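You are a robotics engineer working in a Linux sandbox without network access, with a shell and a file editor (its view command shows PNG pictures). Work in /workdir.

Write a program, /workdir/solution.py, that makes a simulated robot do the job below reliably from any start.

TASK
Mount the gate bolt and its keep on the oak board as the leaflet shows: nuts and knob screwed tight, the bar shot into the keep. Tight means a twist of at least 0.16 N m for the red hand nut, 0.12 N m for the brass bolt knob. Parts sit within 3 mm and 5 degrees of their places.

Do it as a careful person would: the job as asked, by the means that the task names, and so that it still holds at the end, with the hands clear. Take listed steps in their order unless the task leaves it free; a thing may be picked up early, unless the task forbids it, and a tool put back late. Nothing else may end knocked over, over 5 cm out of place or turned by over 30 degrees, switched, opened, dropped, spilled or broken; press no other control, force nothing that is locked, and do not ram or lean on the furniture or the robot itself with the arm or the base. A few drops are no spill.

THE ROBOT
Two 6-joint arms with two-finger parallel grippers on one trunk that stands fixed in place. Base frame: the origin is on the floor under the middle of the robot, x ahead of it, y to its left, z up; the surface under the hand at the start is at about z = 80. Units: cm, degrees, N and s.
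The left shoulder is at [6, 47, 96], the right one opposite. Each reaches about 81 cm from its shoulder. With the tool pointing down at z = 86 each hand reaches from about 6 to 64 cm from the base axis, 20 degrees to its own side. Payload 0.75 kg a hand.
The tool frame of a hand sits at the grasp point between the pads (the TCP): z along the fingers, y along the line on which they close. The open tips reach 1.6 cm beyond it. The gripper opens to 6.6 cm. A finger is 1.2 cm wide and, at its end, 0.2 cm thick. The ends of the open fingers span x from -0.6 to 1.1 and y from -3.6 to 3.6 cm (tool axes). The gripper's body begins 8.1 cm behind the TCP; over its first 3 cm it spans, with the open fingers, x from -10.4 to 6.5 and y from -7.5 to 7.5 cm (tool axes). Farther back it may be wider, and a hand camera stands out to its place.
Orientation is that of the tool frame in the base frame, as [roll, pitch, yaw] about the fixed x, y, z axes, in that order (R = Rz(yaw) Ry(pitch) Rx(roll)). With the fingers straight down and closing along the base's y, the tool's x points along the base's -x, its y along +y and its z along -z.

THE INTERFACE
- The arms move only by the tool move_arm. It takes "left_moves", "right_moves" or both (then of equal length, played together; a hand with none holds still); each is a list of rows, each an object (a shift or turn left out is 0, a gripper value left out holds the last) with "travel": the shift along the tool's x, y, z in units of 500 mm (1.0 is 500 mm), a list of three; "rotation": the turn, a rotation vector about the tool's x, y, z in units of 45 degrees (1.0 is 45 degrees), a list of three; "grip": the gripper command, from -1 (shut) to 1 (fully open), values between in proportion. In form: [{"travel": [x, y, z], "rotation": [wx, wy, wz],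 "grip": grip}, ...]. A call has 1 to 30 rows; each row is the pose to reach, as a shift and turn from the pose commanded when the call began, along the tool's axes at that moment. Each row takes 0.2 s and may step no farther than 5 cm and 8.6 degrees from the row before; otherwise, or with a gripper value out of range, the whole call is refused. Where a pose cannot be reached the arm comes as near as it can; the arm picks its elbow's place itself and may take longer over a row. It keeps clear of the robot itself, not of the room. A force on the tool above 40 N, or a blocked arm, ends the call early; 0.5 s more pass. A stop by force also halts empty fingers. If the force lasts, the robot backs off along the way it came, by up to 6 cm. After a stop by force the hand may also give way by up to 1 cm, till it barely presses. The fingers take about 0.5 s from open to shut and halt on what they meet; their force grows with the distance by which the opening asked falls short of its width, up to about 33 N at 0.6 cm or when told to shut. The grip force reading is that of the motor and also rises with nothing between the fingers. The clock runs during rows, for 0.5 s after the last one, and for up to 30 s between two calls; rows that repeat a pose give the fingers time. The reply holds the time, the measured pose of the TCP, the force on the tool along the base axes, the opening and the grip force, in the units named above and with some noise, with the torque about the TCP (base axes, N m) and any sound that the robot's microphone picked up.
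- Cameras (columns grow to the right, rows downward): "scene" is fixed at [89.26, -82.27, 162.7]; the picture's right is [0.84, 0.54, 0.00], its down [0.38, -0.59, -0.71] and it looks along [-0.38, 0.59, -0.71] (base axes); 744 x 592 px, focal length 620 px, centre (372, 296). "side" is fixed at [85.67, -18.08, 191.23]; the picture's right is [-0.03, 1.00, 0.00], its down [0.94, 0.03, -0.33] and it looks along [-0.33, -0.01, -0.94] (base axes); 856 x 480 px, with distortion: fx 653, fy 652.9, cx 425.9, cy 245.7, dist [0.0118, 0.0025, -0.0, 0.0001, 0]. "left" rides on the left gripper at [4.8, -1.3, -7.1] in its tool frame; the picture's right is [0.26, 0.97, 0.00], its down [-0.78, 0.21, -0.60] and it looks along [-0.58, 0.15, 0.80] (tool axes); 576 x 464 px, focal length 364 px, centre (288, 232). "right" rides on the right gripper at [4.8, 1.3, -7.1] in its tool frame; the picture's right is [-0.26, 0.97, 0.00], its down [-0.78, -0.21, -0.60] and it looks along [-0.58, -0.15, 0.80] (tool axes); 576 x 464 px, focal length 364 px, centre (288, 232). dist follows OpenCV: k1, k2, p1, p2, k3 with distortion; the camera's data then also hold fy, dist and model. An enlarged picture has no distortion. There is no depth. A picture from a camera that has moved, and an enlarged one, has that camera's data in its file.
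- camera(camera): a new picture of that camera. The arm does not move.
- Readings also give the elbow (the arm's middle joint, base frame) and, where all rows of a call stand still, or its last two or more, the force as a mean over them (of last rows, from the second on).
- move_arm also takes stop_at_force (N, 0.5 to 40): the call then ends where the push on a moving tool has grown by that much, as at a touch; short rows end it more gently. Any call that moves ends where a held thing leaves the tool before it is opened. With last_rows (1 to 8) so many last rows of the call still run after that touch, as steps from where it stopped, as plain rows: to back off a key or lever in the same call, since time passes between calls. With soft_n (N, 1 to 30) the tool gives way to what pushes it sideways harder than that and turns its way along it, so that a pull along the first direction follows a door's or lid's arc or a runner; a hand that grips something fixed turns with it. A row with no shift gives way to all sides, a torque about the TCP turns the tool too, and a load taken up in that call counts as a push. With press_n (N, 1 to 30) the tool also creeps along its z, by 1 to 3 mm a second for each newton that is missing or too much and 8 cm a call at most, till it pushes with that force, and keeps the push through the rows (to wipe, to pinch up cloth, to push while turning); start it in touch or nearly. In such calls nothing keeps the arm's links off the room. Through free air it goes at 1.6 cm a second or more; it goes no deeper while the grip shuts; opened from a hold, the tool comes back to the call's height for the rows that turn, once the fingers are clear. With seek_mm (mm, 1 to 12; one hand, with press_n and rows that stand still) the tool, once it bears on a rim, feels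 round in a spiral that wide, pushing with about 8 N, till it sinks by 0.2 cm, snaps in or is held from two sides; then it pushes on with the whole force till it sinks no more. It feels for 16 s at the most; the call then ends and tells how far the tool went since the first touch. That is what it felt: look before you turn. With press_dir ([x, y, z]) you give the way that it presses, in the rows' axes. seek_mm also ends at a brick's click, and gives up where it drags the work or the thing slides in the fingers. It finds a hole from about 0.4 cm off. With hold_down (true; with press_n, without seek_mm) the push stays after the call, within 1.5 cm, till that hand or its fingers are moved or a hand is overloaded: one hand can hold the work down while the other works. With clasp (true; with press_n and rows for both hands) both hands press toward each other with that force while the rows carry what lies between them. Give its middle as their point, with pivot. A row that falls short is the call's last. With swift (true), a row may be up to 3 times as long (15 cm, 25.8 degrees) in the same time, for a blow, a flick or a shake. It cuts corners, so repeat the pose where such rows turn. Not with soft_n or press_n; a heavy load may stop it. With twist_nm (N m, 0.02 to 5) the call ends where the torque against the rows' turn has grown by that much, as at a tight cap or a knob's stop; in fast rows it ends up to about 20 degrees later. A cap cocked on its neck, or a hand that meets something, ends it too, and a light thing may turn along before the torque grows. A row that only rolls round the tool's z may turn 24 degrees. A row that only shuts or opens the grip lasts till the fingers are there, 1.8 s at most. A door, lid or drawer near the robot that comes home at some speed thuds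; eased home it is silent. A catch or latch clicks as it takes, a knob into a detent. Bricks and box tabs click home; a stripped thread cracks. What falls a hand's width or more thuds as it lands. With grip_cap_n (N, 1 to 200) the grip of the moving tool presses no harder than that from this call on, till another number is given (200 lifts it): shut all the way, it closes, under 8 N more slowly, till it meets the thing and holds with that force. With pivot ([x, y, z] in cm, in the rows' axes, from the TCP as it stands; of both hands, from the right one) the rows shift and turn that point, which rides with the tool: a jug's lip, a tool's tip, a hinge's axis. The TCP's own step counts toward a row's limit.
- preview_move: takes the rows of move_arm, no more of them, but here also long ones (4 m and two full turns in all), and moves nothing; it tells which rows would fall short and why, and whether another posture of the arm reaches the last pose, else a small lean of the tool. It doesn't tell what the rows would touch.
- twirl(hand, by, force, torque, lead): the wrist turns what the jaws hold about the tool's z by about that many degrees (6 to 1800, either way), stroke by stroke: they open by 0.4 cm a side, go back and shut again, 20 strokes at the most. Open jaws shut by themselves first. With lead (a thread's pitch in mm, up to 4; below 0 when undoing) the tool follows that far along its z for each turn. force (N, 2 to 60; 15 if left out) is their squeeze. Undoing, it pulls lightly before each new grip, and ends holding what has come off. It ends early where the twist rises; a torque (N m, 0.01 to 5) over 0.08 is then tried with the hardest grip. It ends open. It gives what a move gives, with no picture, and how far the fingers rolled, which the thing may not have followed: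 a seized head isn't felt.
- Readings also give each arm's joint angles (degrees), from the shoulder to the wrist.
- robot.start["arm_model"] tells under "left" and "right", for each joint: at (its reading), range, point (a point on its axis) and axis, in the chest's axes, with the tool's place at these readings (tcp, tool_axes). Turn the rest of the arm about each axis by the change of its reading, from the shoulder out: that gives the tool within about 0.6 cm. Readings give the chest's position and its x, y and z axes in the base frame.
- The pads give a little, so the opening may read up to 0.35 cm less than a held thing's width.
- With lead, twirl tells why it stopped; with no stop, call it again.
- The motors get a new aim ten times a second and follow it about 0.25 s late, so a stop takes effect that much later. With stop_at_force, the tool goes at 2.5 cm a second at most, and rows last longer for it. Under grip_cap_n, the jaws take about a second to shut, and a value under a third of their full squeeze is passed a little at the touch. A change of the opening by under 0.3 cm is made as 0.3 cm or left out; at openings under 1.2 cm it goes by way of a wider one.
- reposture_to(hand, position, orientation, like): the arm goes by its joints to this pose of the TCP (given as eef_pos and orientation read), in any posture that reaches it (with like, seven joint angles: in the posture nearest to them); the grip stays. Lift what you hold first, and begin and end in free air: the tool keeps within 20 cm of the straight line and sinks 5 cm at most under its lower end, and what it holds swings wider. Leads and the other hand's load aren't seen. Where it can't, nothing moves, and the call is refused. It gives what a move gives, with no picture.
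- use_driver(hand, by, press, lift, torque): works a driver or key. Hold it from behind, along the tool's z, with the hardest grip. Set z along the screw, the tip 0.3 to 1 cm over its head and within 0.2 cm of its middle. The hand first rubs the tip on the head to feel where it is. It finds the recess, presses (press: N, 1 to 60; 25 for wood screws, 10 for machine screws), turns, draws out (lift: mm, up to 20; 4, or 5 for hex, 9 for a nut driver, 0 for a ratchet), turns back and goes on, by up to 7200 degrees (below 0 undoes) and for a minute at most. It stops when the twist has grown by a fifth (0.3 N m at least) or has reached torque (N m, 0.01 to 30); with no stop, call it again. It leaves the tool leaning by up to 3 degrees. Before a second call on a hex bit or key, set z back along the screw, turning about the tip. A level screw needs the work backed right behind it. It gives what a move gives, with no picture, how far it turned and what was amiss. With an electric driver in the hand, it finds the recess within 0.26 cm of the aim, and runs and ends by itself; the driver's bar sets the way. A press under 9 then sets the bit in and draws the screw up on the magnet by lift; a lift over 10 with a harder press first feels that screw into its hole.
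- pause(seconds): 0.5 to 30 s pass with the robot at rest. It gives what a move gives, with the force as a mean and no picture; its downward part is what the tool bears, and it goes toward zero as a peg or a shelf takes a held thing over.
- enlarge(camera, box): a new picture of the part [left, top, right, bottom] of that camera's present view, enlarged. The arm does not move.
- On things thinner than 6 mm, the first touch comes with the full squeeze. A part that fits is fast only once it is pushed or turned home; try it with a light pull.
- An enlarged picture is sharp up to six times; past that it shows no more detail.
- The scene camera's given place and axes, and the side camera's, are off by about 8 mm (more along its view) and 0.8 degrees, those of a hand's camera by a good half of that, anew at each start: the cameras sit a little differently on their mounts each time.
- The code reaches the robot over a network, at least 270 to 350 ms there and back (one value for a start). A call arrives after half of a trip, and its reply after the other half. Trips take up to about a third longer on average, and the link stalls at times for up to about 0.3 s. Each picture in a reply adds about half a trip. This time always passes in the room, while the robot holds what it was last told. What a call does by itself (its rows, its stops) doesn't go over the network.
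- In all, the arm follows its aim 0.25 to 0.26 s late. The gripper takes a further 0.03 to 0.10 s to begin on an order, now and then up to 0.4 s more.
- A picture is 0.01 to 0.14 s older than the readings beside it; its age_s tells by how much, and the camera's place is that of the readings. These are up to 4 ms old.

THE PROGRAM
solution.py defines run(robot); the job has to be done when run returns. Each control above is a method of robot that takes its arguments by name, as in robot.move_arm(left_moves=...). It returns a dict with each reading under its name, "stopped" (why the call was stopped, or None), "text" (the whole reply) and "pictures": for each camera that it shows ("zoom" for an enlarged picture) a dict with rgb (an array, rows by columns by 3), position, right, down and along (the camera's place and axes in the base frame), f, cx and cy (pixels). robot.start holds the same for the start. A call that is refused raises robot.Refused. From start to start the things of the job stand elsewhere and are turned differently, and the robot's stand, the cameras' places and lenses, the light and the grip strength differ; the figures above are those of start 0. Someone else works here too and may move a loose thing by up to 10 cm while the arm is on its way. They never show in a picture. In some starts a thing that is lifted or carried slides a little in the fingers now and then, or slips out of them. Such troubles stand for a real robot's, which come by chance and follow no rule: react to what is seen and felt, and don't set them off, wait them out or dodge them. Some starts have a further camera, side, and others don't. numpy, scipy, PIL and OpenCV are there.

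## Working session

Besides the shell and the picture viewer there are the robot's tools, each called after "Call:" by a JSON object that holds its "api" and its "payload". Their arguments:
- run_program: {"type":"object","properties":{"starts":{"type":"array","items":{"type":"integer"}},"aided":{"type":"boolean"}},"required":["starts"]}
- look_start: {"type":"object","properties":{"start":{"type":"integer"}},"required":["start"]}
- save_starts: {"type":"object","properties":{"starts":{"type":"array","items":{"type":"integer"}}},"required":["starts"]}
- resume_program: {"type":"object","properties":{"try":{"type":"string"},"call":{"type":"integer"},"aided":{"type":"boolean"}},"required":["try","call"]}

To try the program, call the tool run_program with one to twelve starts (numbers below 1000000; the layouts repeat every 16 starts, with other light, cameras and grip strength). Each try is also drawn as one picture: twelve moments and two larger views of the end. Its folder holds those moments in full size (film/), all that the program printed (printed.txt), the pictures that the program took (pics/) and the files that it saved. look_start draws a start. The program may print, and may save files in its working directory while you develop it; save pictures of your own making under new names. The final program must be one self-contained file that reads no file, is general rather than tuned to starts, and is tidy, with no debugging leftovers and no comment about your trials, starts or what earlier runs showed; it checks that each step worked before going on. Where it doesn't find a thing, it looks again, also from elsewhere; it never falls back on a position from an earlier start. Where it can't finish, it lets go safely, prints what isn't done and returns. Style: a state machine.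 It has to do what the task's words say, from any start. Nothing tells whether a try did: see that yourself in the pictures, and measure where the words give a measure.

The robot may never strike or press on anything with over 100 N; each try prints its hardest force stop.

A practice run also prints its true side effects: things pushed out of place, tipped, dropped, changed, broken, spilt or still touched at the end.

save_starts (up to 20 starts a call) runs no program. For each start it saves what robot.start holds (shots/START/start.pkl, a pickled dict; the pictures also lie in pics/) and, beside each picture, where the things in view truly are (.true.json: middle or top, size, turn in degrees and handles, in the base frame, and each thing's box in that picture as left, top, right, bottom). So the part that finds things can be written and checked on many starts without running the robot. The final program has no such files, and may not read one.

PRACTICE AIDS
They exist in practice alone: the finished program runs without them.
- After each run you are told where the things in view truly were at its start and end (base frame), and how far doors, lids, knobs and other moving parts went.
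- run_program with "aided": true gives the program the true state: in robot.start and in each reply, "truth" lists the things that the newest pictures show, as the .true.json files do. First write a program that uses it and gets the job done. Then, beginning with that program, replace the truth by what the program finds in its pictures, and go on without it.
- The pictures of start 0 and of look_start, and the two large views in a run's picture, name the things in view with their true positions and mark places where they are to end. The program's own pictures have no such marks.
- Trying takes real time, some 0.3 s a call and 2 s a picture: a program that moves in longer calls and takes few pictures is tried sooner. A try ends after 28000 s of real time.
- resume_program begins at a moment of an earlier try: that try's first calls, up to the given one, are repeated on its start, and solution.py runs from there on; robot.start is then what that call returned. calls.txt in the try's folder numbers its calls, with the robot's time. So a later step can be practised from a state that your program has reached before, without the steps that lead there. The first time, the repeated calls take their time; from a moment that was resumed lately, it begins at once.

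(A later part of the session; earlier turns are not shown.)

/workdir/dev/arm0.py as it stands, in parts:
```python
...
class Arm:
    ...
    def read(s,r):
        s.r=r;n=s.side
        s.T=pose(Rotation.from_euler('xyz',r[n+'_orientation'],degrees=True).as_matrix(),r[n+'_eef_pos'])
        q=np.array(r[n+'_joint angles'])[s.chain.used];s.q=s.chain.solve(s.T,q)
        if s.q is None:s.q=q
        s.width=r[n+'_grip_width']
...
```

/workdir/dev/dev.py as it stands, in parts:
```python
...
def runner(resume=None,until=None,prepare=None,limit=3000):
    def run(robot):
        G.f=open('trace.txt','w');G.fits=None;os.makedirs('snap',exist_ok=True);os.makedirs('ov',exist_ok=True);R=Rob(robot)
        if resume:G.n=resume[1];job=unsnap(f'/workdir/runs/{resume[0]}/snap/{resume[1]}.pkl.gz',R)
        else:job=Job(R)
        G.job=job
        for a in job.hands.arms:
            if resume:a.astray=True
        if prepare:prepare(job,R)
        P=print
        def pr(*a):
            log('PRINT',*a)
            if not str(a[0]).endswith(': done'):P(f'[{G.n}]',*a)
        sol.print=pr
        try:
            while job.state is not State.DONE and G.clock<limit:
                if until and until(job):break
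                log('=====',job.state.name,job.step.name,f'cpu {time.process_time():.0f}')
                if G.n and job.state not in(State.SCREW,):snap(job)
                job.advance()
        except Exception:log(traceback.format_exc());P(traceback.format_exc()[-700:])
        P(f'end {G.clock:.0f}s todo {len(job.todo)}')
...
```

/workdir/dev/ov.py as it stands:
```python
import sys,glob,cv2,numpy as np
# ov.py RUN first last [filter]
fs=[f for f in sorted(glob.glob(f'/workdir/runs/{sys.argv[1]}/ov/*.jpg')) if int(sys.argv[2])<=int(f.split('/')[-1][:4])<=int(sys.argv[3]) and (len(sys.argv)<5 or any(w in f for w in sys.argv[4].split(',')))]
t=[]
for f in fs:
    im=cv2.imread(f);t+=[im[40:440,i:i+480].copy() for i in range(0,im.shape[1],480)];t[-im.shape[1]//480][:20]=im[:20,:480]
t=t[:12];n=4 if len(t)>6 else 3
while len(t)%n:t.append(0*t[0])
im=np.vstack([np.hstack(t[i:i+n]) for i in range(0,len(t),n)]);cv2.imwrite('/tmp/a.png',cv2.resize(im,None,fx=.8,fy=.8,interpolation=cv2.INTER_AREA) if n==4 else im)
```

```bash
cd /workdir; sed -n '26,73p;171,199p;213,324p' dev/src/50_find.py
```

```text
@dataclass(eq=False)
class Kind:
    """What a thing looks like, and how it is searched for."""
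    name: str
    shape: Shape
    boxes: list
    colour: str
    rests: list  # the poses in which it may lie on a level, the usual one first
    height: float  # at which its outline is seen from above
    yaws: range
    scale: float  # of the search, in points a cm
    sigma: tuple
    sure: float  # the share of its edges that has to be found
    weight: float = 0.0
    detailed: Shape = None  # its shape once it is known which way up it is

    def __post_init__(self):
        self.detailed = self.detailed or self.shape


ABOUT = [np.eye(4), turn(180 * Z)]
OAK = Kind("oak board", oak_board(), [box((-10.5, -5, -OAK_TOP), (10.5, 5, 0))], "pale",
           [shift(0, 0, OAK_TOP) @ T for T in ABOUT], OAK_TOP, range(0, 180, 4), 3, (1, 1, 0.3, 0.3, 0.3, 3), 0.5)
TRAY = Kind("parts board", parts_board(),
            [box((-16.5, -8.5, -0.9), (16.5, 8.5, 0))] + [box(*stand) for stand in TRAY_STANDS], "pale",
            [shift(0, 0, 0.9) @ T for T in ABOUT], 0.9, range(0, 180, 3), 2, (1, 1, 0.01, 0.01, 0.01, 3), 0.45)
LEAFLET = Kind("leaflet", leaflet(),
               [box((-21, 0, 0), (21, 0.4, LEAFLET_PANEL), pose(LEAFLET_SLOPE, (0, -9.65, 0))),
                box((-21, -9.65, 0), (21, 9.65, 0.3))], "bright",
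               [np.eye(4)], 0.2, range(-120, -59, 4), 1.5, (3, 3, 0.1, 0.2, 0.2, 4), 0.55)
PLATE = Kind("bolt plate", fitting(6.5, (-5, 5), ((-1, 2), (1, -2))), fitting_boxes(6.5, (-5, 5)), "black",
             [shift(0, 0, 1.1), shift(0, 0, 0.2)], 1.5, range(0, 180, 6), 4, (1, 1, 1, 9, 9, 4), 0.62, 2.1)
KEEP = Kind("keep", fitting(1.5, (0,), ((0, 2), (0, -2))), fitting_boxes(1.5, (0,)), "black",
            [shift(0, 0, 0.9), shift(0, 0, 0.1)], 1.3, range(0, 180, 10), 5, (1, 1, 1, 12, 12, 6), 0.62, 0.6)
BAR = Kind("bar", steel_bar(False), [box((-8.5, -0.65, -0.65), (8.5, 0.65, 0.65))], "bright",
           [shift(0, 0, 0.8), shift(0, 0, 1.9)], 1.8, range(0, 180, 3), 5, (1, 1, 1, 0.1, 6, 3), 0.62, 2.2,
           steel_bar(True))
NUT = Kind("nut", hand_nut(), [rod(0.65, 0, 1.8), rod(1.19, 1.8, 2.8)], "red",
           [shift(0, 0, 0.4), shift(0, 0, 3.2) @ turn(180 * X)]
           + [turn(yaw * Z) @ shift(-1.7, 0, 1.0) @ turn(73 * Y) for yaw in range(0, 360, 45)],
           2.4, range(1), 5, (1, 1, 1, 5, 0.2, 0.01), 0.6)
KNOB = Kind("knob", knob(), [rod(0.3, 0, 0.7), rod(0.55, 0.7, 3.2), rod(1.25, 3.2, 4.65)], "brass",
            [shift(-3, 0, 1.3) @ turn(90 * Y), shift(-3, 0, 0.7) @ turn(76 * Y)], 1.3, range(0, 360, 10), 6,
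            (0.6, 1, 1, 6, 2, 0.01), 0.42, 0.7)


@dataclass(eq=False)
def examine(kind, T, views, shape=None):
    """Fits a thing to the pictures that show it best; its share is judged in each of them by itself."""
    P = corners(kind.boxes, T)
    worth = [view.shows(P).mean() ** 2 * view.f / np.linalg.norm(P.mean(0) - view.T[:3, 3]) ** 2 for view in views]
    sights = [(shape or kind.shape, views[i]) for i in np.argsort(worth)[::-1][:4] if worth[i] > 0.2 * max(worth)]
    T, _ = fit(sights, T, kind.sigma, np.array([1.0, 0.7, 0.5, 0.35, 0.25]) * kind.sigma[1])
    shares = [fit([sight], T, np.minimum(kind.sigma, [0.2] * 3 + [1] * 3), (0.3, 0.2))[1] for sight in sights]
    return T, np.mean(shares or [0])


def identify(kind, poses, views):
    """The best fit from these starting poses; the first of them has the benefit of the doubt."""
    tries = [examine(kind, T, views) for T in poses]
    return tries[np.argmax([share - 0.03 * bool(i) for i, (_, share) in enumerate(tries)])]


def search(kind, views, region, level, taken=(), count=3):
    """The likeliest pose of a thing in a region, and the share of its edges that the pictures show."""
    found = []
    for place, score in likely_places(kind, views, region, level, count, taken):
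        T, share = identify(kind, [place @ rest for rest in kind.rests], views)
        if share > kind.sure:
            found.append((score + share, T, share))
    return max(found, key=lambda f: f[0])[1:] if found else (None, 0.0)


UNSEEN = 0.15




def hole_up(bar, views):
    """The bar's pose, rolled so that its z comes out of the face with the hole."""
    return max((bar @ turn(90 * quarter * X) for quarter in range(4)), key=lambda T: hole_depth(T, views))


class Bench:
    """What is known about the things on the table."""

    def __init__(self):
        self.oak = self.tray = self.leaflet = None
        self.loose, self.mounted = [], {}  # mounted: name -> Thing with its pose on the oak board
        self.grid = level_grid((14, -50), (70, 54), TABLE, 2)
        self.table, self.front = np.zeros(self.grid.shape[:2], bool), 14.0

    def on_oak(self, name):
        return Thing(self.mounted[name].kind, self.oak.T @ self.mounted[name].T)

    def things(self, but=None):
        """All things but one, which may also be given by its name on the oak board."""
        free = [thing for thing in (self.oak, self.tray, self.leaflet, *self.loose) if thing and thing is not but]
        return free + [self.on_oak(name) for name in self.mounted if name != but]

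    def boxes(self, but=None):
        return [part for thing in self.things(but) for part in thing.boxes]

    def ground(self, but=None):
        """For each point of the grid, how high over the table a part would rest; where none may, far higher."""
        height = np.where(self.table | under([] if but is None else but.boxes, self.grid, 1.5), 0, 9).astype("f4")
        if self.tray:
            height[under(self.tray.boxes[:1], self.grid, 1.0)] = 0
            height[under(self.tray.boxes[:1], self.grid, 0.0)] = 0.9
            height[under(self.tray.boxes[1:], self.grid, 0.1)] = 1.75
        for thing in self.things(but):
            if thing is not self.tray:
                height[under(thing.boxes, self.grid, 1.3)] = 9
        height[self.grid[..., 0] < self.front + 2] = 9
        return height

    def clutter(self):
        """Boxes round what else stands on the table, of which nothing is known but that it isn't wood."""
        strange = ~self.table & ~under(self.boxes(), self.grid, 2.5) & (self.grid[..., 0] > self.front + 2)
        outlines, _ = cv2.findContours(strange.astype("u1"), cv2.RETR_EXTERNAL, cv2.CHAIN_APPROX_SIMPLE)
        rectangles = [cv2.minAreaRect(outline) for outline in outlines if cv2.contourArea(outline) > 12]
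        return [(pose(rot(yaw * Z), self.grid[0, 0] + [x / 2, y / 2, 0]), np.array([a / 4, b / 4, 3.5]))
                for (x, y), (a, b), yaw in rectangles]

    def assembly(self, but=None, marks=None):
        """The shape of the oak board with what is mounted on it; one part may be left in only to hide the rest."""
        parts = {name: (thing.kind.detailed, thing.T) for name, thing in self.mounted.items()}
        screens = [parts.pop(but)] if but in parts else []
        return Group([(OAK.shape, np.eye(4)), *parts.values()], screens, marks)

    def refit(self, name, views, sigma, spans):
        """Measures anew where on the oak board a mounted part is; returns the share of its edges that were found."""
        part = self.mounted[name]
        screens = [(shape, inv(part.T) @ T) for shape, T in self.assembly(name).members]
        sights = [(Group([(part.kind.detailed, np.eye(4))], screens), view) for view in views]
        T, share = fit(sights, self.oak.T @ part.T, sigma, spans)
        if share > 0.8 * part.kind.sure:
            part.T = inv(self.oak.T) @ T
        return share

    def survey(self, views, wanted):
        """Finds the boards, the leaflet and the loose parts of the wanted kinds; returns what it missed."""
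        wood = plan_view(views, "table", self.grid)[0] > 0.6
        self.front = self.grid[0, np.argmax(wood[40:-40].mean(0) > 0.5), 0]
        self.table = cv2.morphologyEx(wood.astype("u1"), cv2.MORPH_CLOSE, np.ones((2, 2))) > 0
        region = (self.front - 3, -50), (70, 54)
        T = self.find_oak(views, region)
        if T is None:
            return [OAK]
        self.oak = Thing(OAK, T)
        T, _ = search(TRAY, views, region, TABLE)
        self.tray = self.tray if T is None else Thing(TRAY, T)
        T, _ = search(LEAFLET, views, ((self.front - 1, -90), (75, 90)), TABLE, count=4)
        self.leaflet = self.leaflet if T is None else Thing(LEAFLET, T)
        self.loose, missed = [], []
        for kind in wanted:
            thing = self.find(kind, views, region)
            if thing:
                self.loose.append(thing)
            else:
                missed.append(kind)
        return missed

    def find_oak(self, views, region):
        """The oak board's pose: by its own outline, by the plate on it, or where it was last seen."""
        poses = [place @ rest for place, _ in likely_places(OAK, views, region, TABLE, 3) for rest in OAK.rests]
        if PLATE.name in self.mounted:
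            poses += [place @ spin @ shift(-PLATE_X, 0, 0) for spin in ABOUT
                      for place, _ in likely_places(PLATE, views, region, TABLE + OAK_TOP, 1)]
        finds = [examine(OAK, T, views, self.assembly()) for T in poses]
        if self.oak:
            T, share = examine(OAK, self.oak.T, views, self.assembly())
            finds.append((T, share + 0.12 * (np.linalg.norm(difference(T, self.oak.T)[:2]) < 1)))
        T, share = surest(finds)
        return T if share > OAK.sure else None

    def find(self, kind, views, region, but=None):
        """A loose part that is not yet known: on the table, or else on the oak board."""
        known = [thing for thing in self.things(but) if thing.kind not in (OAK, TRAY, LEAFLET)]
        taken = [part for thing in known if thing.kind.colour == kind.colour for part in thing.boxes]
        beside = self.oak.boxes + (self.leaflet.boxes if self.leaflet else [])
        T, _ = search(kind, views, region, TABLE, taken + beside, 2 if kind is NUT else 4)
        if T is None:
            near = self.oak.corners[:, :2]
            T, _ = search(kind, views, (near.min(0) - 4, near.max(0) + 4), TABLE + OAK_TOP, taken)
        if T is None:
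            return None
        return Thing(kind, hole_up(T, views) if kind is BAR else levelled(kind, T))
```

```bash
cd /workdir; sed -n '/nut 2: done/,$p' runs/030_start37/trace.txt | grep -v "travel .* to \[ *[0-9.]* *-\?[0-9.]* 1[01][0-9]" | cut -c1-180 | sed -n '/SEAT nut 3/,$p' | head -60
```

```text
[350 779s] ===== SEAT nut 3 cpu 57
[351 785s] travel right to [ 34.82 -36.94  90.69] lean 2 miss [-0.25  0.04 -0.69] q [  20.   -4.  124.   -1.   57. -161.]
[353 785s] sight_oak share 0.77 d[-0.11 -0.1  -0.03] [-0.25 -0.3   0.07] [ 39.65 -30.04  83.58] z[-0.  0.  1.] yaw-90.3
[353 785s] sight_marks share 0.79 d[-0.01 -0.04 -0.  ] [ 0.  -0.   0.3]
[355 790s] sight_held share 0.82 d[ 0.02 -0.01  0.04] [ 0.21 -0.24  0.  ] w2.28 nominal [ 0.3  -0.04  3.79]
[356 790s] sight_marks share 0.72 d[ 0.02 -0.02  0.  ] [-0.  0. -0.]
[361 799s] settle 0.029 miss [-0.02 -0.02  0.09 -0.2  -0.19 -0.22]
[363 802s] sight_held share 0.82 d[-0.08  0.04  0.02] [ 1.11  1.71 -0.02] w2.28 nominal [ 0.21 -0.02  3.77]
[365 808s] sight_held share 0.85 d[-0.04  0.02  0.01] [ 0.44  0.88 -0.01] w2.26 nominal [ 0.17 -0.02  3.76]
[365 808s] lower True part-goal [-0.02  0.09  0.65 -0.2   0.37 -0.05] entry 0.9
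[367 819s] wind False 247 twist -0.009 q5 78
[369 823s] is_fast False
[371 832s] STOP stopped in row 6 (right hand): the held thing left the tool; the commanded pose is now the measured one
[371 832s] travel right to [ 34.69 -36.85  90.62] lean 4 miss [ 0.04 -0.03 -0.96] q [  20.   -5.  125.   -1.   57. -136.]
[371 832s] PRINT nut 3, seat: the right arm stopped in row 6 (right hand): the held thing left the tool; the commanded pose is now the measured one
[371 832s] ===== RECOVER nut 3 cpu 60
[375 838s] ===== SURVEY nut 3 cpu 60
[376 840s] realign False lead [ 0.02 -0.8  -0.2   0.03  0.01  0.09]
[417 917s] measure_joints [451, 599] [array([-0.24, -0.11,  0.3 , -1.02,  0.45, -3.55]), array([-0.64, -0.14, -0.03,  2.82, -1.36,  1.1 ])]
[417 917s] survey missed [] oak [ 37.95 -31.53  83.59] z[0. 0. 1.] yaw-95.9 
      nut [ 35.28 -37.99  84.47] z[-0. -0.  1.] yaw-0.0 
      bar [28.52  8.85 81.61] z[-0.04  0.1   0.99] yaw108.3 
      knob [ 27.97 -18.35  81.24] z[-0.18 -0.98 -0.  ] yaw79.7
[417 917s] ===== PLAN nut 3 cpu 87
[417 917s] fetch right mount cost 0.0 thing [ 35.28 -37.99  84.47] z[-0. -0.  1.] yaw-0.0 spot None
[417 917s] ===== PICK nut 3 cpu 88
[418 948s] travel right to [ 35.59 -37.88  94.17] lean 0 miss [-0.13  0.03  0.23] q [ 17.  -4. 118.  -0.  66.  -3.]
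[419 948s] identify nut share 0.84 d[-0.17  0.    0.24] [-0.22 -0.02 -0.  ]
[423 955s] settle 0.038 miss [-0.04  0.01  0.13  0.16 -0.39  0.01]
[425 958s] close_in miss [-0.02 -0.02  0.04 -0.06 -0.04 -0.02] w2.24
[425 958s] grasp share 0.73 d[ 0.04  0.06 -0.16] [ 0.58  0.   -0.  ] w2.24
[427 961s] sight_held share 0.84 d[-0.21 -0.2  -0.18] [-5.19  6.75  0.03] w2.24 nominal [ 0.62 -0.12  3.84]
[427 961s] ===== SEAT nut 3 cpu 88
[428 968s] travel right to [ 35.11 -33.94  90.79] lean 9 miss [ 0.09 -0.02  0.01] q [  24.    5.  114.    1.   69. -158.]
[430 968s] sight_oak share 0.22 d[ 1.2  -1.   -0.01] [0.21 0.01 0.9 ] [ 37.95 -31.53  83.59] z[0. 0. 1.] yaw-95.9
[430 968s] PRINT nut 3, seat: the oak board is not where it was
```

```bash
cd /workdir; f=runs/030_start39/trace.txt; g(){ grep -v "travel .* to \[ *[0-9.]* *-\?[0-9.]* 1[01][0-9]" $f | cut -c1-170 | awk -v a=$1 -v b=$2 '{n=substr($1,2)+0} n>=a&&n<=b'; }; g 62 82; echo ...; g 400 417; echo ...;  g 486 493; echo ...; g 676 695; echo ...;  g 738 790
```

```text
[63 125s] sight_oak share 0.73 d[ 0.07 -0.17  0.2 ] [ 0.23  0.19 -0.1 ] [35.55 -9.67 83.46] z[-0.  0.  1.] yaw-90.3
[63 125s] sight_marks share 0.75 d[-0.   -0.01  0.  ] [-0.   -0.    0.01]
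[65 128s] sight_held share 0.72 d[0.01 0.   0.  ] [ 0.04 -0.04  0.03] w1.96 nominal [-4.22 -0.03  3.06]
[66 128s] sight_marks share 0.00 d[0. 0. 0.] [0. 0. 0.]
[71 137s] settle 0.110 miss [ 0.11  0.03 -0.21 -0.21  0.11  0.23]
[73 140s] sight_held share 0.72 d[ 0.   -0.01  0.02] [-0.22  0.25  0.16] w1.96 nominal [-4.23 -0.02  3.03]
[75 147s] sight_held share 0.72 d[-0.01 -0.01  0.03] [-0.1   0.35  0.08] w1.96 nominal [-4.24 -0.01  3.01]
[75 147s] lower False part-goal [ 0.18 -0.26  1.33 -1.07 -0.61 -0.02] entry 1.2
[77 151s] is_fast True
[80 157s] ===== CHECK bolt plate cpu 27
[82 157s] sight_oak share 0.56 d[-0.16 -0.07  0.09] [-0.07  0.23  0.43] [35.47 -9.51 83.52] z[-0. -0.  1.] yaw-89.8
[82 157s] sight_marks share 0.08 d[-0.07 -0.1  -0.  ] [ 0.   -0.    0.19]
[82 157s] refit bolt plate share 0.39 d[-0.66  0.29  1.19] [-3.99  2.96 -0.26] [-2.  0.  0.] z[0. 0. 1.] yaw0.0
[82 157s] PRINT bolt plate, check: the bolt plate does not lie in its place
[82 157s] ===== RECOVER bolt plate cpu 28
...
[401 877s] wind False 325 twist 0.049 q5 159
[401 877s] ===== SCREW nut 2 cpu 89
[405 883s] sight_oak share 0.72 d[-0.02 -0.04  0.03] [ 1.05 -0.01  0.11] [35.81 -9.56 83.74] z[-0. -0.  1.] yaw-89.7
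[405 883s] refit nut 2 share 0.80 d[-0.    0.    0.01] [-0.06  0.03  0.  ] [-0.99 -2.05  0.38] z[-0.01  0.02  1.  ] yaw0.0
[408 890s] close_in miss [-0.14 -0.09 -0.04 -0.2   0.45  0.35] w2.27
[410 897s] STOP stopped in row 9 (right hand): the torque grew by the amount asked; the commanded pose is now the measured one
[410 897s] wind True 325 twist -0.171 q5 49
[410 897s] ===== TIGHTEN nut 2 cpu 90
[414 902s] sight_oak share 0.76 d[-0.04  0.01  0.03] [ 0.94 -0.14  0.13] [35.83 -9.52 83.77] z[-0.02  0.    1.  ] yaw-89.6
[414 902s] refit nut 2 share 0.79 d[ 0.04 -0.   -0.11] [-0.47  0.22  0.  ] [-0.95 -2.06  0.28] z[-0.01  0.03  1.  ] yaw0.0
[417 909s] close_in miss [-0.12 -0.2  -0.8  -1.4   1.05 -1.48] w0.0
[417 909s] PRINT nut 2, tighten: the right hand closed to 0.0 cm, not on 2.4 cm
[417 909s] ===== RECOVER nut 2 cpu 91
...
[486 1055s] PRINT nut 2: done
[486 1055s] ===== PLAN nut 2 cpu 121
[486 1055s] fetch left carry cost 6.4 thing [48.21 30.75 79.99] z[0. 0. 1.] yaw-0.0 spot [27. -6. 80.]
[486 1055s] ===== PICK nut 3 cpu 121
[487 1056s] realign False lead [ 0.07 -0.75 -0.64 -0.02  0.11  0.24]
[490 1069s] travel left to [47.71 31.61 89.48] lean 10 miss [ 0.08 -0.74  0.72] q [ 16.  19.  99.   9.  56. -48.]
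[491 1069s] identify nut share 0.05 d[ 0.98  0.28 -0.23] [-1.79  0.    0.  ]
[491 1069s] PRINT nut 3, pick: the nut is not where it was
[491 1069s] ===== RECOVER nut 3 cpu 122
...
[676 1514s] travel right to [29.41  4.64 88.71] lean 14 miss [0.14 0.27 1.3 ] q [  69.   40.   65.   -9.   64. -140.]
[677 1514s] identify bar share 0.90 d[ 0.14 -0.48 -0.02] [ 0.06  1.23 -0.27]
[685 1526s] settle 0.068 miss [-0.13 -0.11  0.53 -0.15  0.11 -0.08]
[687 1529s] close_in miss [-0.16  0.12 -0.09  0.02 -0.14  0.23] w1.24
[687 1529s] grasp share 0.81 d[ 0.03 -0.31 -0.06] [ 0.04  0.63 -3.12] w1.24
[689 1532s] sight_held share 0.94 d[-0.1   0.44 -0.08] [5.12 0.44 3.35] w1.24 nominal [ 2.45 -0.08  1.49]
[689 1532s] ===== HAND_OVER bar cpu 173
[691 1542s] travel right to [34.  4. 91.] lean 55 miss [-0.05  0.13 -0.16] q [46. 38. 77. 63. 59. 33.]
[692 1542s] sight_held share 0.79 d[-0.14 -0.    0.02] [-1.25 -0.03  0.32] w1.24 nominal [ 2.31 -0.06  1.47]
[693 1546s] travel left to [32.99 10.74 96.44] lean 53 miss [-0.13 -0.25  0.13] q [ 33.  14. 106.  60.  63.   8.]
[694 1546s] PRINT bar, hand_over: the bar's hole is on another face
[694 1546s] ===== RECOVER bar cpu 173
...
[745 1637s] measure_joints [565, 638] [array([ 1.02,  0.7 , -1.43, -2.21, -1.77,  1.19]), array([ 1.18, -0.43,  0.79, -5.18, -1.41, -0.9 ])]
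[745 1637s] survey missed [] oak [36.15 -9.2  83.58] z[-0.01 -0.    1.  ] yaw-89.7 
[745 1637s] ===== PLAN bar cpu 199
[745 1637s] fetch right give cost 10.2 thing [ 45.57 -10.67  80.73] z[-0.99 -0.13 -0.  ] yaw97.7 spot None
[745 1637s] ===== PICK bar cpu 204
[746 1671s] travel right to [ 46.06 -14.41  87.88] lean 14 miss [0.28 0.16 0.99] q [ 34.  34.  78.  14.  64. -69.]
[747 1671s] identify bar share 0.78 d[-0.    0.32 -0.  ] [-0.11  0.12  1.86]
[755 1684s] settle 0.105 miss [-0.09 -0.11  0.46  0.51  0.55 -0.06]
[758 1688s] close_in miss [ 0.05 -0.07  0.12 -0.46 -0.18 -0.12] w1.24
[758 1688s] grasp share 0.76 d[ 0.   -0.08  0.03] [-0.02  0.44  1.5 ] w1.24
[760 1690s] sight_held share 0.79 d[ 0.01 -0.28  0.03] [-0.34 -0.52 -2.45] w1.24 nominal [-1.9   0.03  1.48]
[760 1690s] ===== HAND_OVER bar cpu 204
[761 1695s] travel right to [34. -4. 91.] lean 45 miss [-0.05 -0.02 -0.32] q [ 42.  28.  91.  52.  59. -56.]
[762 1695s] sight_held share 0.88 d[-0.01 -0.03  0.  ] [-0.11 -0.08 -0.6 ] w1.24 nominal [-1.9   0.03  1.45]
[763 1701s] travel left to [28.93  1.36 95.52] lean 57 miss [-0.46 -0.25  1.03] q [ 79.  20. 104. -73.  49.  -2.]
[770 1711s] settle 0.096 miss [-0.22  0.01  0.07 -0.2   0.43 -0.27]
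[773 1715s] close_in miss [-0.23 -0.13  0.19 -0.97  0.39 -0.08] w1.24
[773 1715s] grasp share 0.60 d[-0.15 -0.03 -0.51] [-0.02  1.48 -0.16] w1.24
[777 1724s] sight_held share 0.81 d[-0.47  0.02  0.46] [ 0.1   0.02 -0.61] w1.24 nominal [-1.61 -0.02  0.93]
[777 1724s] ===== INSERT bar cpu 204
[779 1733s] travel left to [36.06  6.81 87.77] lean 9 miss [-0.19  0.12 -0.15] q [ 55.  40.  64.  -6.  83. 148.]
[781 1733s] sight_oak share 0.00 d[0. 0. 0.] [0. 0. 0.] [36.15 -9.2  83.58] z[-0.01 -0.    1.  ] yaw-89.7
[781 1733s] PRINT bar, insert: the oak board is not where it was
```

```bash
cd /workdir; awk '$1>=400&&$1<=418' runs/030_start39/moves.txt | cut -c1-150; echo; awk '$1>=66&&$1<=80' runs/030_start39/moves.txt | cut -c1-150; python dev/ov.py 030_start39 405 417
```

```text
400 869.8 r rows21 p[33.65, -9.21, 87.7] F[-5.1, -6.3, 3.0] M[0.0, 0.16, 0.03] w2.27 f19.0
401 876.8 r rows21 p[33.41, -9.76, 87.62] F[4.6, 5.0, -3.4] M[0.12, -0.12, 0.05] w2.27 f19.5
402 878.5 r rows1 p[33.42, -9.78, 87.62] F[-0.6, -2.0, -0.2] M[0.11, 0.01, -0.02] w3.96 f0.1
403 882.7 r rows17 p[33.32, -9.83, 87.59] F[1.7, 3.7, -4.5] M[0.21, -0.09, -0.05] w3.96 f0.1
406 886.4 r rows4 p[33.33, -9.82, 87.71] F[-5.3, -8.2, 0.0] M[0.14, -0.19, 0.02] w3.96 f0.1
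407 888.0 r rows4 p[33.43, -9.59, 87.69] F[2.4, 3.9, 1.8] M[-0.24, 0.06, 0.03] w3.96 f0.1
408 889.6 r rows1 p[33.38, -9.6, 87.68] F[-2.8, -3.8, -0.6] M[0.28, -0.13, 0.05] w2.27 f19.2
409 894.8 r rows21 p[33.57, -9.36, 87.63] F[-5.9, -7.4, 2.5] M[0.1, -0.3, 0.06] w2.27 f19.1
410 897.4 r rows21 p[33.66, -9.44, 87.62] F[0.8, 0.3, 0.7] M[-0.14, 0.01, -0.17] w2.27 f18.9
411 898.7 r rows1 p[33.66, -9.47, 87.62] F[-2.3, -2.2, -0.4] M[0.26, -0.08, -0.03] w3.96 f0.2
412 901.9 r rows12 p[33.7, -9.46, 87.54] F[-0.1, 0.0, -1.3] M[0.12, -0.17, 0.01] w3.96 f0.0
415 905.8 r rows5 p[33.31, -9.57, 88.59] F[8.3, 8.8, -1.6] M[-0.18, 0.24, -0.02] w3.96 f0.0
416 907.4 r rows4 p[33.33, -9.51, 88.35] F[1.5, 1.9, 3.0] M[-0.17, 0.23, 0.03] w3.96 f0.1
417 908.6 r rows1 p[33.3, -9.54, 88.29] F[1.5, 1.9, 2.0] M[-0.17, 0.01, 0.03] w0.0 f26.1
418 909.9 r rows1 p[33.29, -9.54, 88.29] F[0.4, 0.0, 2.6] M[-0.06, -0.05, -0.01] w1.01 f0.1

67 130.6 l rows4 p[35.34, -3.05, 87.74] F[7.5, -11.0, -3.8] M[0.34, 0.07, -0.06] w1.96 f32.6
68 132.3 l rows4 p[35.31, -3.05, 87.79] F[0.1, -0.6, -6.2] M[-0.1, -0.2, 0.0] w1.96 f33.0
69 133.9 l rows4 p[35.3, -3.05, 87.84] F[9.1, -12.8, -2.7] M[0.25, -0.01, -0.07] w1.96 f32.9
70 135.6 l rows4 p[35.3, -3.06, 87.82] F[10.0, -14.5, -2.4] M[0.31, 0.09, -0.05] w1.96 f32.8
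71 137.2 l rows4 p[35.15, -3.12, 87.84] F[2.8, -4.9, -4.4] M[0.2, 0.02, -0.09] w1.96 f32.9
72 140.0 l rows10 p[35.29, -3.3, 87.33] F[1.4, -3.0, 7.4] M[0.2, -0.07, -0.04] w1.96 f33.2
74 146.7 l rows27 p[35.42, -3.34, 87.35] F[5.4, -9.4, -1.2] M[0.04, -0.01, 0.01] w1.96 f33.0
76 149.4 l rows7 p[35.41, -3.28, 87.8] F[3.8, -5.2, -7.3] M[-0.15, -0.06, 0.06] w1.96 f33.1
77 151.3 l rows5 p[35.42, -3.33, 87.46] F[0.6, -2.2, 0.5] M[0.38, 0.05, -0.02] w1.96 f33.3
78 153.7 l rows8 p[35.46, -3.34, 87.12] F[-5.8, 9.9, 7.6] M[-0.21, -0.2, -0.02] w1.96 f32.9
79 155.0 l rows1 p[35.38, -3.28, 86.56] F[-1.2, 2.8, 2.4] M[0.04, 0.0, 0.02] w2.97 f0.2
80 157.0 l rows6 p[35.26, -2.6, 90.08] F[1.9, -3.4, -4.9] M[-0.21, -0.15, 0.04] w2.97 f0.2
```

View /tmp/a.png

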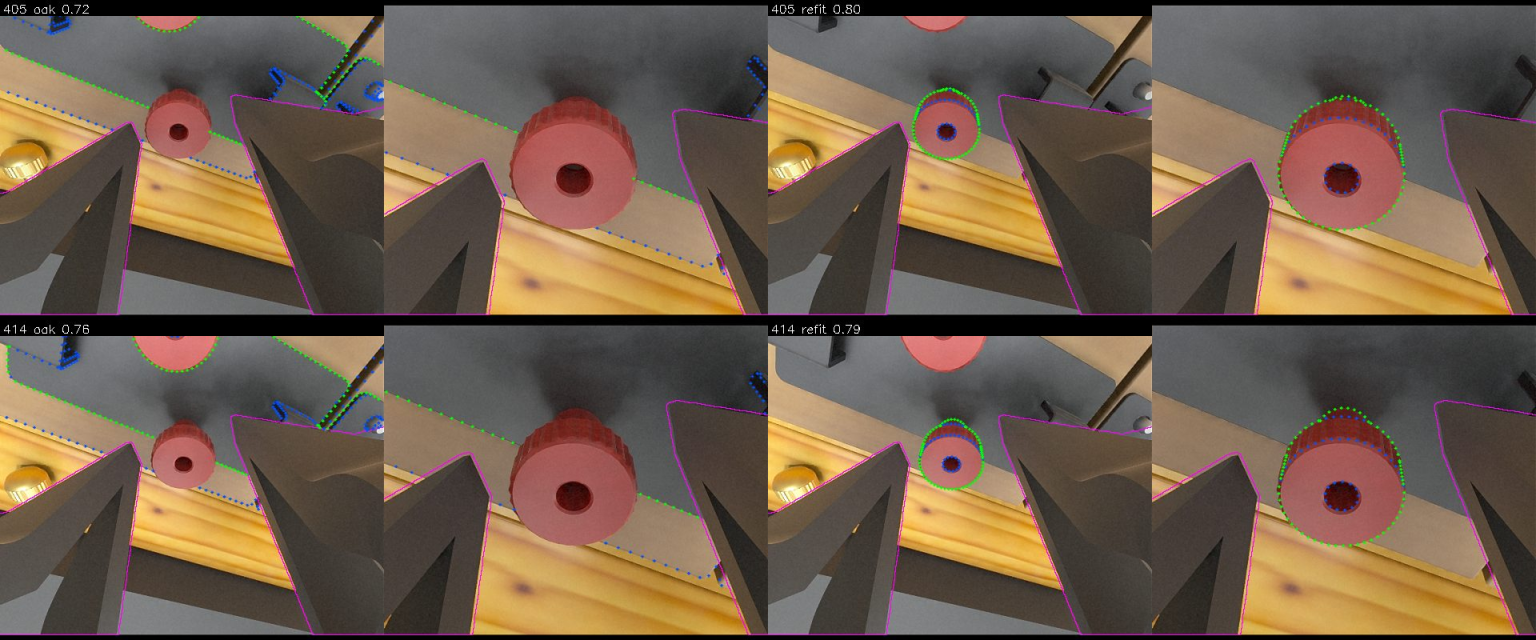

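```bash
cd /workdir; cat > /tmp/s.py <<'E'
import glob,re,numpy as np
np.set_printoptions(precision=2,suppress=True,linewidth=200)
for d in sorted(glob.glob('runs/0[23]*')):
    try:L=np.loadtxt(d+'/lead.txt');t=open(d+'/trace.txt').read()
    except Exception:continue
    if L.ndim<2 or L.shape[1]<40: continue
    for m in re.finditer(r'\[(\d+) \d+s\] STOP.*torque',t):
        n=int(m.group(1));i=np.searchsorted(L[:,0],n)
        if i+2>=len(L):continue
        print(d[5:],n,'lead before',L[i-1,4:7],'| next lead',L[i+1,4:7],'move',L[i+1,16:19],'miss',L[i+1,22:25],'| then',L[i+2,4:7],L[i+2,22:25])
E
python /tmp/s.py | tail -24
```

```text
023_start32 208 lead before [ 0.01  0.55 -0.46] | next lead [-0.29 -0.96  0.04] move [-0.04 -0.58  0.71] miss [-0.12  0.19 -0.35] | then [-0.23 -0.85 -0.11] [-0.05  0.11 -0.14]
023_start32 276 lead before [-0.47  0.47  0.4 ] | next lead [-0.13  0.79 -0.83] move [-0.23  0.94 -2.3 ] miss [ 0.4  0.1 -0.3] | then [ 0.03  0.51 -0.39] [ 0.32 -0.28  0.43]
024_start32 315 lead before [ 0.19  0.75 -0.61] | next lead [-0.03 -0.94 -0.02] move [ 0.29 -0.77  1.06] miss [-0.18  0.1  -0.29] | then [-0.28  0.95 -0.34] [-0.19  0.39 -0.06]
024_start37 181 lead before [-0.11  0.35 -0.19] | next lead [-0.27 -0.95  0.32] move [-0.65 -0.22  0.16] miss [-0.21  0.34 -0.04] | then [0.   0.51 0.19] [ 0.04  0.19 -0.13]
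025_start32 225 lead before [-0.22  0.66  0.38] | next lead [ 0.22 -1.15  0.4 ] move [ 0.69 -1.12  1.85] miss [ 0.03 -0.31  0.39] | then [-0.18  1.    0.1 ] [-0.13  0.24  0.09]
025_start32 342 lead before [-0.12  0.49 -0.08] | next lead [ 0.05 -0.8   0.07] move [ 0.44 -0.34  1.32] miss [-0.14  0.12  0.24] | then [ 0.05 -0.77  0.18] [-0.    0.03  0.34]
025_start33 223 lead before [-0.23  0.57  0.52] | next lead [ 0.28 -0.91  0.33] move [ 0.52 -0.83  1.3 ] miss [ 0.14  0.21 -0.05] | then [ 0.19 -0.75  0.08] [ 0.04  0.16 -0.31]
025_start33 397 lead before [0.63 1.26 1.27] | next lead [ 0.12 -0.59  0.24] move [ 0.75 -0.57  0.94] miss [-0.72 -0.07 -1.45] | then [ 0.06 -0.58  0.16] [-0.54 -0.06 -0.96]
025_start33 560 lead before [-0.13  0.51 -0.29] | next lead [ 0.16 -0.64  0.2 ] move [ 0.44 -0.33  0.52] miss [-0.23  0.6  -0.1 ] | then [-0.    0.41  0.12] [-0.17  0.06 -0.18]
025_start37 205 lead before [-0.11  0.47 -0.18] | next lead [-0.06 -1.01  0.62] move [ 0.58 -0.79  1.3 ] miss [-0.12  0.44  0.04] | then [-0.06  0.43  0.16] [-0.    0.28 -0.42]
025_start37 301 lead before [-0.18  0.59 -0.22] | next lead [ 0.18 -0.55  0.25] move [ 0.44 -0.71  1.11] miss [0.12 0.45 0.23] | then [-0.02  0.39  0.23] [-0.2  -0.21  0.22]
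025_start39 200 lead before [-0.04  0.52 -0.2 ] | next lead [ 0.02 -1.37  0.59] move [ 0.18 -0.54  0.93] miss [-0.07 -0.26  0.36] | then [ 0.03 -1.16  0.27] [ 0.01 -0.06  0.05]
028_start32 476 lead before [-0.5  -0.01 -0.33] | next lead [-0.02 -0.98  0.29] move [ 0.54 -0.75  1.27] miss [-0.1   0.61  0.37] | then [-0.22  0.46  0.21] [-0.08  0.46  0.29]
028_start32 550 lead before [ 0.04 -1.48 -0.15] | next lead [-0.22  0.49 -0.35] move [-0.33  1.11 -1.56] miss [-0.07  0.6   0.18] | then [-0.16  0.34  0.14] [-0.01  0.45  0.1 ]
030_start32 369 lead before [-0.25  0.64 -0.27] | next lead [ 0.23 -0.86  0.11] move [ 0.51 -0.53  1.06] miss [0.07 0.12 0.06] | then [ 0.04 -0.76  0.08] [-0.19  0.1   0.03]
030_start32 513 lead before [-0.16 -0.44 -0.5 ] | next lead [-0.17 -1.04 -0.09] move [-0.48 -0.05 -0.17] miss [-0.03  0.77  0.45] | then [-0.1   0.14  0.39] [0.02 0.36 0.37]
030_start37 215 lead before [ 0.03  0.49 -0.05] | next lead [-0.05 -1.01  0.45] move [ 0.56 -0.72  1.21] miss [-0.17  0.25  0.02] | then [-0.1  -0.85  0.35] [ 0.02  0.16 -0.09]
030_start37 306 lead before [-0.06 -0.17 -0.44] | next lead [ 0.16 -0.75  0.41] move [ 0.66 -1.36  2.15] miss [0.14 1.12 0.43] | then [-0.14  0.51  0.13] [-0.3   0.78  0.16]
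030_start39 293 lead before [0.   0.38 0.31] | next lead [-0.04 -0.97  0.12] move [ 0.38 -0.98  2.15] miss [-0.24  0.06 -0.14] | then [-0.16  0.96  0.26] [-0.12  0.39 -0.  ]
030_start39 410 lead before [-0.14 -0.32 -0.52] | next lead [ 0.16 -0.7  -0.06] move [ 0.71 -1.35  2.29] miss [-0.01  1.44 -0.2 ] | then [0.1  0.49 0.07] [-0.06  1.03 -0.08]
030_start39 475 lead before [-0.04 -0.41 -0.01] | next lead [ 0.17 -1.18  0.41] move [ 0.39 -0.88  0.93] miss [0.05 0.36 0.6 ] | then [0.18 0.53 0.02] [0.   0.47 0.21]
030_start39 636 lead before [-0.01 -0.15 -0.42] | next lead [ 0.16 -0.86  0.29] move [ 0.22 -1.28  2.32] miss [-0.11  0.98  0.27] | then [-0.16  0.63  0.02] [-0.19  0.87 -0.01]
```

```bash
cd /workdir; for d in runs/02[2-5]* runs/030*; do awk -v d=${d#runs/} '/=====/{st=$4" "$5" "$6} /settle/{s=$4} /sight_held/{h++} /settle/{h=0} / lower /{ if (st ~ /plate|keep/) print d, st, "settle",s, "held",h, $4,$6,$7,$8,$9,$10,$11,$12}' $d/trace.txt; done | sed 's/SEAT//;s/bolt //;s/cpu//' | cut -c1-110
```

```text
023_start32  plate settle 0.237 held 0 False [ 0.04 -0.04 1.98 -0.15 -0.12 -0.16]
023_start32  plate settle 0.039 held 0 True [-0.07 -0.06 0.54 0.01 0.08 -0.14] entry
023_start32  keep  settle 0.155 held 0 True [0.05 0.1 0.68 0.22 0.07 0.25] entry
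023_start33  plate settle 0.033 held 0 True [ 0.1 -0.02 0.74 0.43 -0.06 -0.51]
023_start37  plate settle 0.040 held 0 True [-0.01 0.13 0.95 0.32 -0.78 -0.19] entry
023_start37  keep  settle 0.050 held 0 True [ 0.01 -0.01 0.59 0.04 -0.36 0.19]
023_start39  plate settle 0.097 held 0 True [ 0. -0.01 0.61 0.48 -0.18 -0.25]
023_start39  keep  settle 0.056 held 0 True [-0. 0.03 0.5 0.02 0.06 0.28] entry
024_start32  plate settle 0.439 held 0 False [0.11 0.22 1.94 0.35 0.09 0.17] entry
024_start32  plate settle 0.027 held 0 False [ 0.09 0.11 2.03 -0. 0.15 0.21]
024_start32  plate settle 0.084 held 0 False [ 0.04 0.05 1.86 -0.05 0.07 -0.02]
024_start32  plate settle 0.031 held 0 False [-0.02 0.07 2.41 0.31 0.03 -0.14] entry
024_start32  plate settle 0.033 held 0 False [-0.04 -0.01 2.36 0.13 0.01 -0.06] entry
024_start32  plate settle 0.062 held 0 True [ 0.05 0.03 0.96 0.3 -0.39 0.11]
024_start32  keep  settle 0.043 held 0 True [ 0.02 0.05 0.64 0.34 -0.2 0.1
024_start33  plate settle 0.034 held 0 True [ 0.02 0. 0.68 0.49 0.19 -0.65]
024_start37  plate settle 0.057 held 0 True [ 0.02 -0.02 0.57 0.05 0.05 -0.02]
024_start37  keep  settle 0.045 held 0 True [-0.01 -0.01 0.4 -0.18 0.27 0.07] entry
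024_start39  plate settle 0.120 held 0 True [-0.04 -0.09 0.66 0.25 -0.05 -0.01] entry
024_start39  keep  settle 0.018 held 0 True [ 0.02 -0.03 0.54 0.16 -0.14 -0.08]
025_start32  plate settle 0.020 held 2 True [-0.16 0.15 0.75 0.8 -0.13 -0.38] entry
025_start32  keep  settle 0.056 held 1 True [-0.09 -0.02 0.45 -3.01 -0.04 -0.54] entry
025_start33  plate settle 0.066 held 2 False [-0.05 -0.12 2.12 -0.08 0.05 -0.09] entry
025_start33  plate settle 0.030 held 1 True [-0.14 0.12 0.5 -0.1 -0.07 0.14] entry
025_start33  keep  settle 0.088 held 1 True [-0.13 0.04 0.47 -1.13 -0.03 0.08] entry
025_start37  plate settle 0.047 held 1 True [ 0.02 0.21 0.69 0.37 -0.16 0.26]
025_start37  keep  settle 0.034 held 1 True [-0.06 0.25 0.49 5.29 -0.29 -0.18] entry
025_start39  plate settle 0.041 held 1 True [-0.08 0.03 0.8 -0.01 -0.06 -0.19] entry
025_start39  keep  settle 0.025 held 1 True [-0.03 0.02 0.61 -0.14 0.59 0. ]
030_start32  plate settle 0.062 held 1 True [-0.07 -0.05 0.41 -0.26 0.16 0.09] entry
030_start32  keep  settle 0.043 held 1 True [-0.01 0.07 0.46 -0.47 0.16 -0.09] entry
030_start33  plate settle 0.086 held 1 False [-0.04 0.1 1.2 5.59 0.42 0.91] entry
030_start33  plate settle 0.017 held 1 False [-0.01 0.08 1.21 5.38 -0.19 1.3 ]
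030_start33  plate settle 0.044 held 1 False [ 0.02 0.06 1.22 7.22 -0.65 0.81]
030_start33  plate settle 0.114 held 1 False [ 0.04 0.01 1.22 5.4 -0. 0.74]
030_start33  plate settle 0.058 held 1 True [-0.08 0.09 0.82 2.59 0.56 0.28] entry
030_start33  keep  settle 0.030 held 1 True [ 0.06 0.07 0.98 -1.55 3.15 -0.06]
030_start37  plate settle 0.036 held 1 True [-0.03 0.02 0.59 2.39 -0.03 0.14] entry
030_start37  keep  settle 0.059 held 1 True [ 0.01 0.19 0.47 2.09 -0.54 -0.12]
030_start39  plate settle 0.110 held 2 False [ 0.18 -0.26 1.33 -1.07 -0.61 -0.02]
030_start39  plate settle 0.057 held 2 False [ 0.04 0.31 1.25 -1.54 -0.11 0.18]
030_start39  plate settle 0.036 held 1 True [ 0.03 0.12 0.61 -0.08 0.05 0.05]
030_start39  keep  settle 0.084 held 1 True [ 0.05 0.08 0.48 -2.09 -0.02 0.09]
```

```bash
cd /workdir; f=runs/030_start39/trace.txt; grep -n "^      bar" $f; grep -v "travel .* to \[ *[0-9.]* *-\?[0-9.]* 1[01][0-9]" $f | cut -c1-170 | awk '{n=substr($1,2)+0} n>=645&&n<=676' | tail -18; python dev/ov.py 030_start39 645 700; ls runs/030_start39/pics | awk '{n=substr($1,1,3)+0} n>=690&&n<=695' | tr '\n' ' '
```

```text
29:      bar [25.57 36.5  81.36] z[ 0.95 -0.32  0.  ] yaw71.4 
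86:      bar [25.55 36.39 81.63] z[ 0.95 -0.31  0.  ] yaw71.7 
313:      bar [25.69 36.52 81.5 ] z[ 0.95 -0.32  0.  ] yaw71.1 
363:      bar [25.48 36.33 81.64] z[ 0.95 -0.31  0.  ] yaw72.2 
492:      bar [ 45.57 -10.67  80.73] z[-0.99 -0.13 -0.  ] yaw97.7 
[652 1448s] PRINT nut 3: done
[652 1448s] ===== PLAN nut 3 cpu 162
[652 1448s] fetch left give cost 16.1 thing [25.48 36.33 81.64] z[ 0.95 -0.31  0.  ] yaw72.2 spot [33.    7.   81.55]
[652 1448s] ===== PICK bar cpu 167
[653 1454s] realign False lead [-0.07 -0.69 -0.3   0.02  0.1   0.13]
[656 1467s] travel left to [25.55 36.57 88.65] lean 12 miss [ 0.02 -0.18  0.26] q [ 38. -12. 140. -14.  57. -61.]
[657 1467s] identify bar share 0.91 d[-0.12 -0.09  0.12] [-0.09 -0.99  1.89]
[663 1476s] settle 0.071 miss [ 0.03 -0.08  0.1   0.06 -0.26 -0.09]
[665 1480s] close_in miss [-0.01 -0.01 -0.01  0.11 -0.14 -0.05] w1.24
[665 1480s] grasp share 0.89 d[ 0.06 -0.   -0.  ] [-0.08 -0.13 -0.73] w1.24
[667 1482s] sight_held share 0.89 d[0.   0.01 0.02] [-2.78 -0.24  0.84] w1.24 nominal [-1.75  0.02  0.81]
[667 1482s] ===== RELAY bar cpu 167
[668 1487s] travel left to [34.31  7.78 85.73] lean 13 miss [-0.08 -0.06  0.45] q [ 59.  35.  80. -14.  69. -83.]
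[669 1487s] sight_held share 0.92 d[0.01 0.04 0.  ] [-0.13  0.02 -0.07] w1.24 nominal [-1.73  0.02  0.77]
[673 1494s] ===== PLAN bar cpu 167
[673 1494s] fetch right give cost 10.6 thing [33.1   6.98 81.7 ] z[ 0.53 -0.85 -0.  ] yaw32.2 spot None
[673 1494s] ===== PICK bar cpu 172
[676 1514s] travel right to [29.41  4.64 88.71] lean 14 miss [0.14 0.27 1.3 ] q [  69.   40.   65.   -9.   64. -140.]
```

View /tmp/a.png

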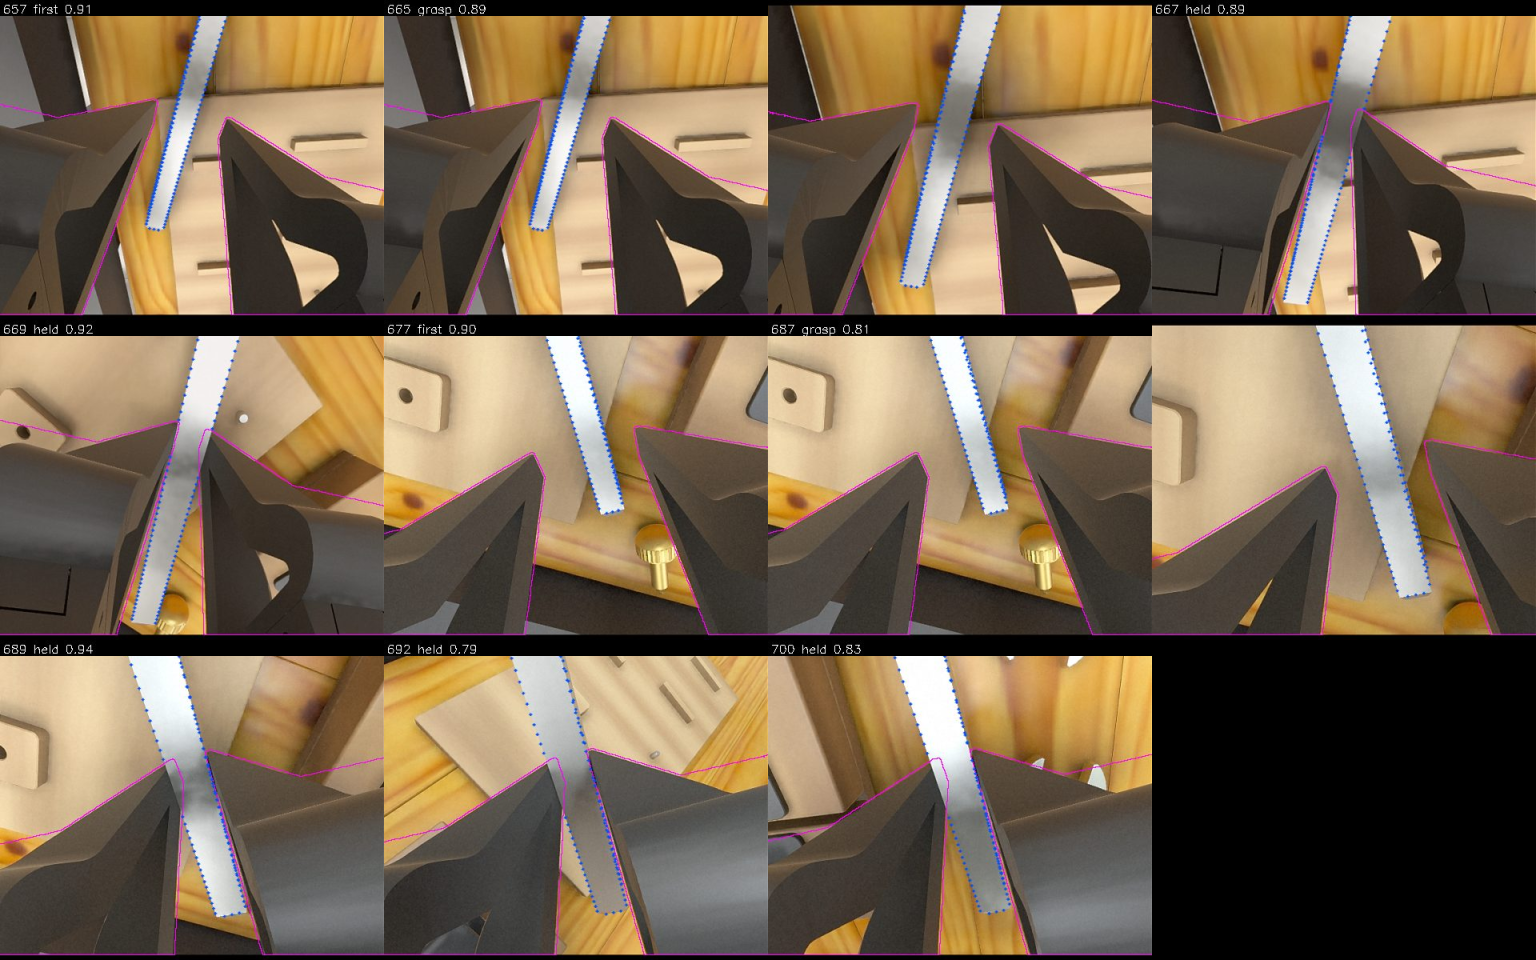

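```bash
cd /workdir; ls runs/030_start39/pics | wc -l; ls runs/030_start39/pics | head -5;  ls runs/030_start39/pics | tail -3; grep -n "^69[0-9]\|^76[2-6]" runs/030_start39/calls.txt | cut -c1-120
```

```text
478
000_left.json
000_left.png
000_right.json
000_right.png
000_scene.json
841_left.png
842_zoom.json
842_zoom.png
690:690 1539.1 s move_arm
691:691 1541.9 s move_arm
692:692 1542.2 s enlarge
693:693 1546.0 s move_arm
694:694 1546.3 s enlarge
695:695 1547.5 s move_arm
696:696 1549.6 s move_arm
697:697 1553.3 s move_arm
698:698 1555.1 s move_arm
699:699 1559.3 s move_arm
762:762 1694.9 s enlarge
763:763 1700.9 s move_arm
764:764 1701.3 s enlarge
765:765 1702.7 s move_arm
766:766 1704.6 s move_arm
```

```bash
cd /workdir; cat > dev/pic.py <<'E'
import sys,glob,cv2,numpy as np
# pic.py RUN call call ... : the program's pictures at these calls
d='/workdir/runs/'+sys.argv[1]
calls=[int(l.split()[0]) for l in open(d+'/calls.txt') if l.split() and l.split()[-1] in('camera','enlarge')]
fs=sorted((f for f in glob.glob(d+'/pics/*.png') if not f.split('/')[-1].startswith('000')),key=lambda f:int(f.split('/')[-1].split('_')[0]))
m=dict(zip(calls[::-1],fs[::-1]))
t=[cv2.resize(cv2.imread(m[int(c)]),(576,464)) for c in sys.argv[2:]]
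for im,c in zip(t,sys.argv[2:]):cv2.putText(im,c,(5,20),0,.7,(0,255,255),2)
n=min(3,len(t))
while len(t)%n:t.append(0*t[0])
cv2.imwrite('/tmp/a.png',np.vstack([np.hstack(t[i:i+n]) for i in range(0,len(t),n)]));print(len(calls),len(fs))
E
python dev/pic.py 030_start39 694 764 781
```

```text
235 235
```

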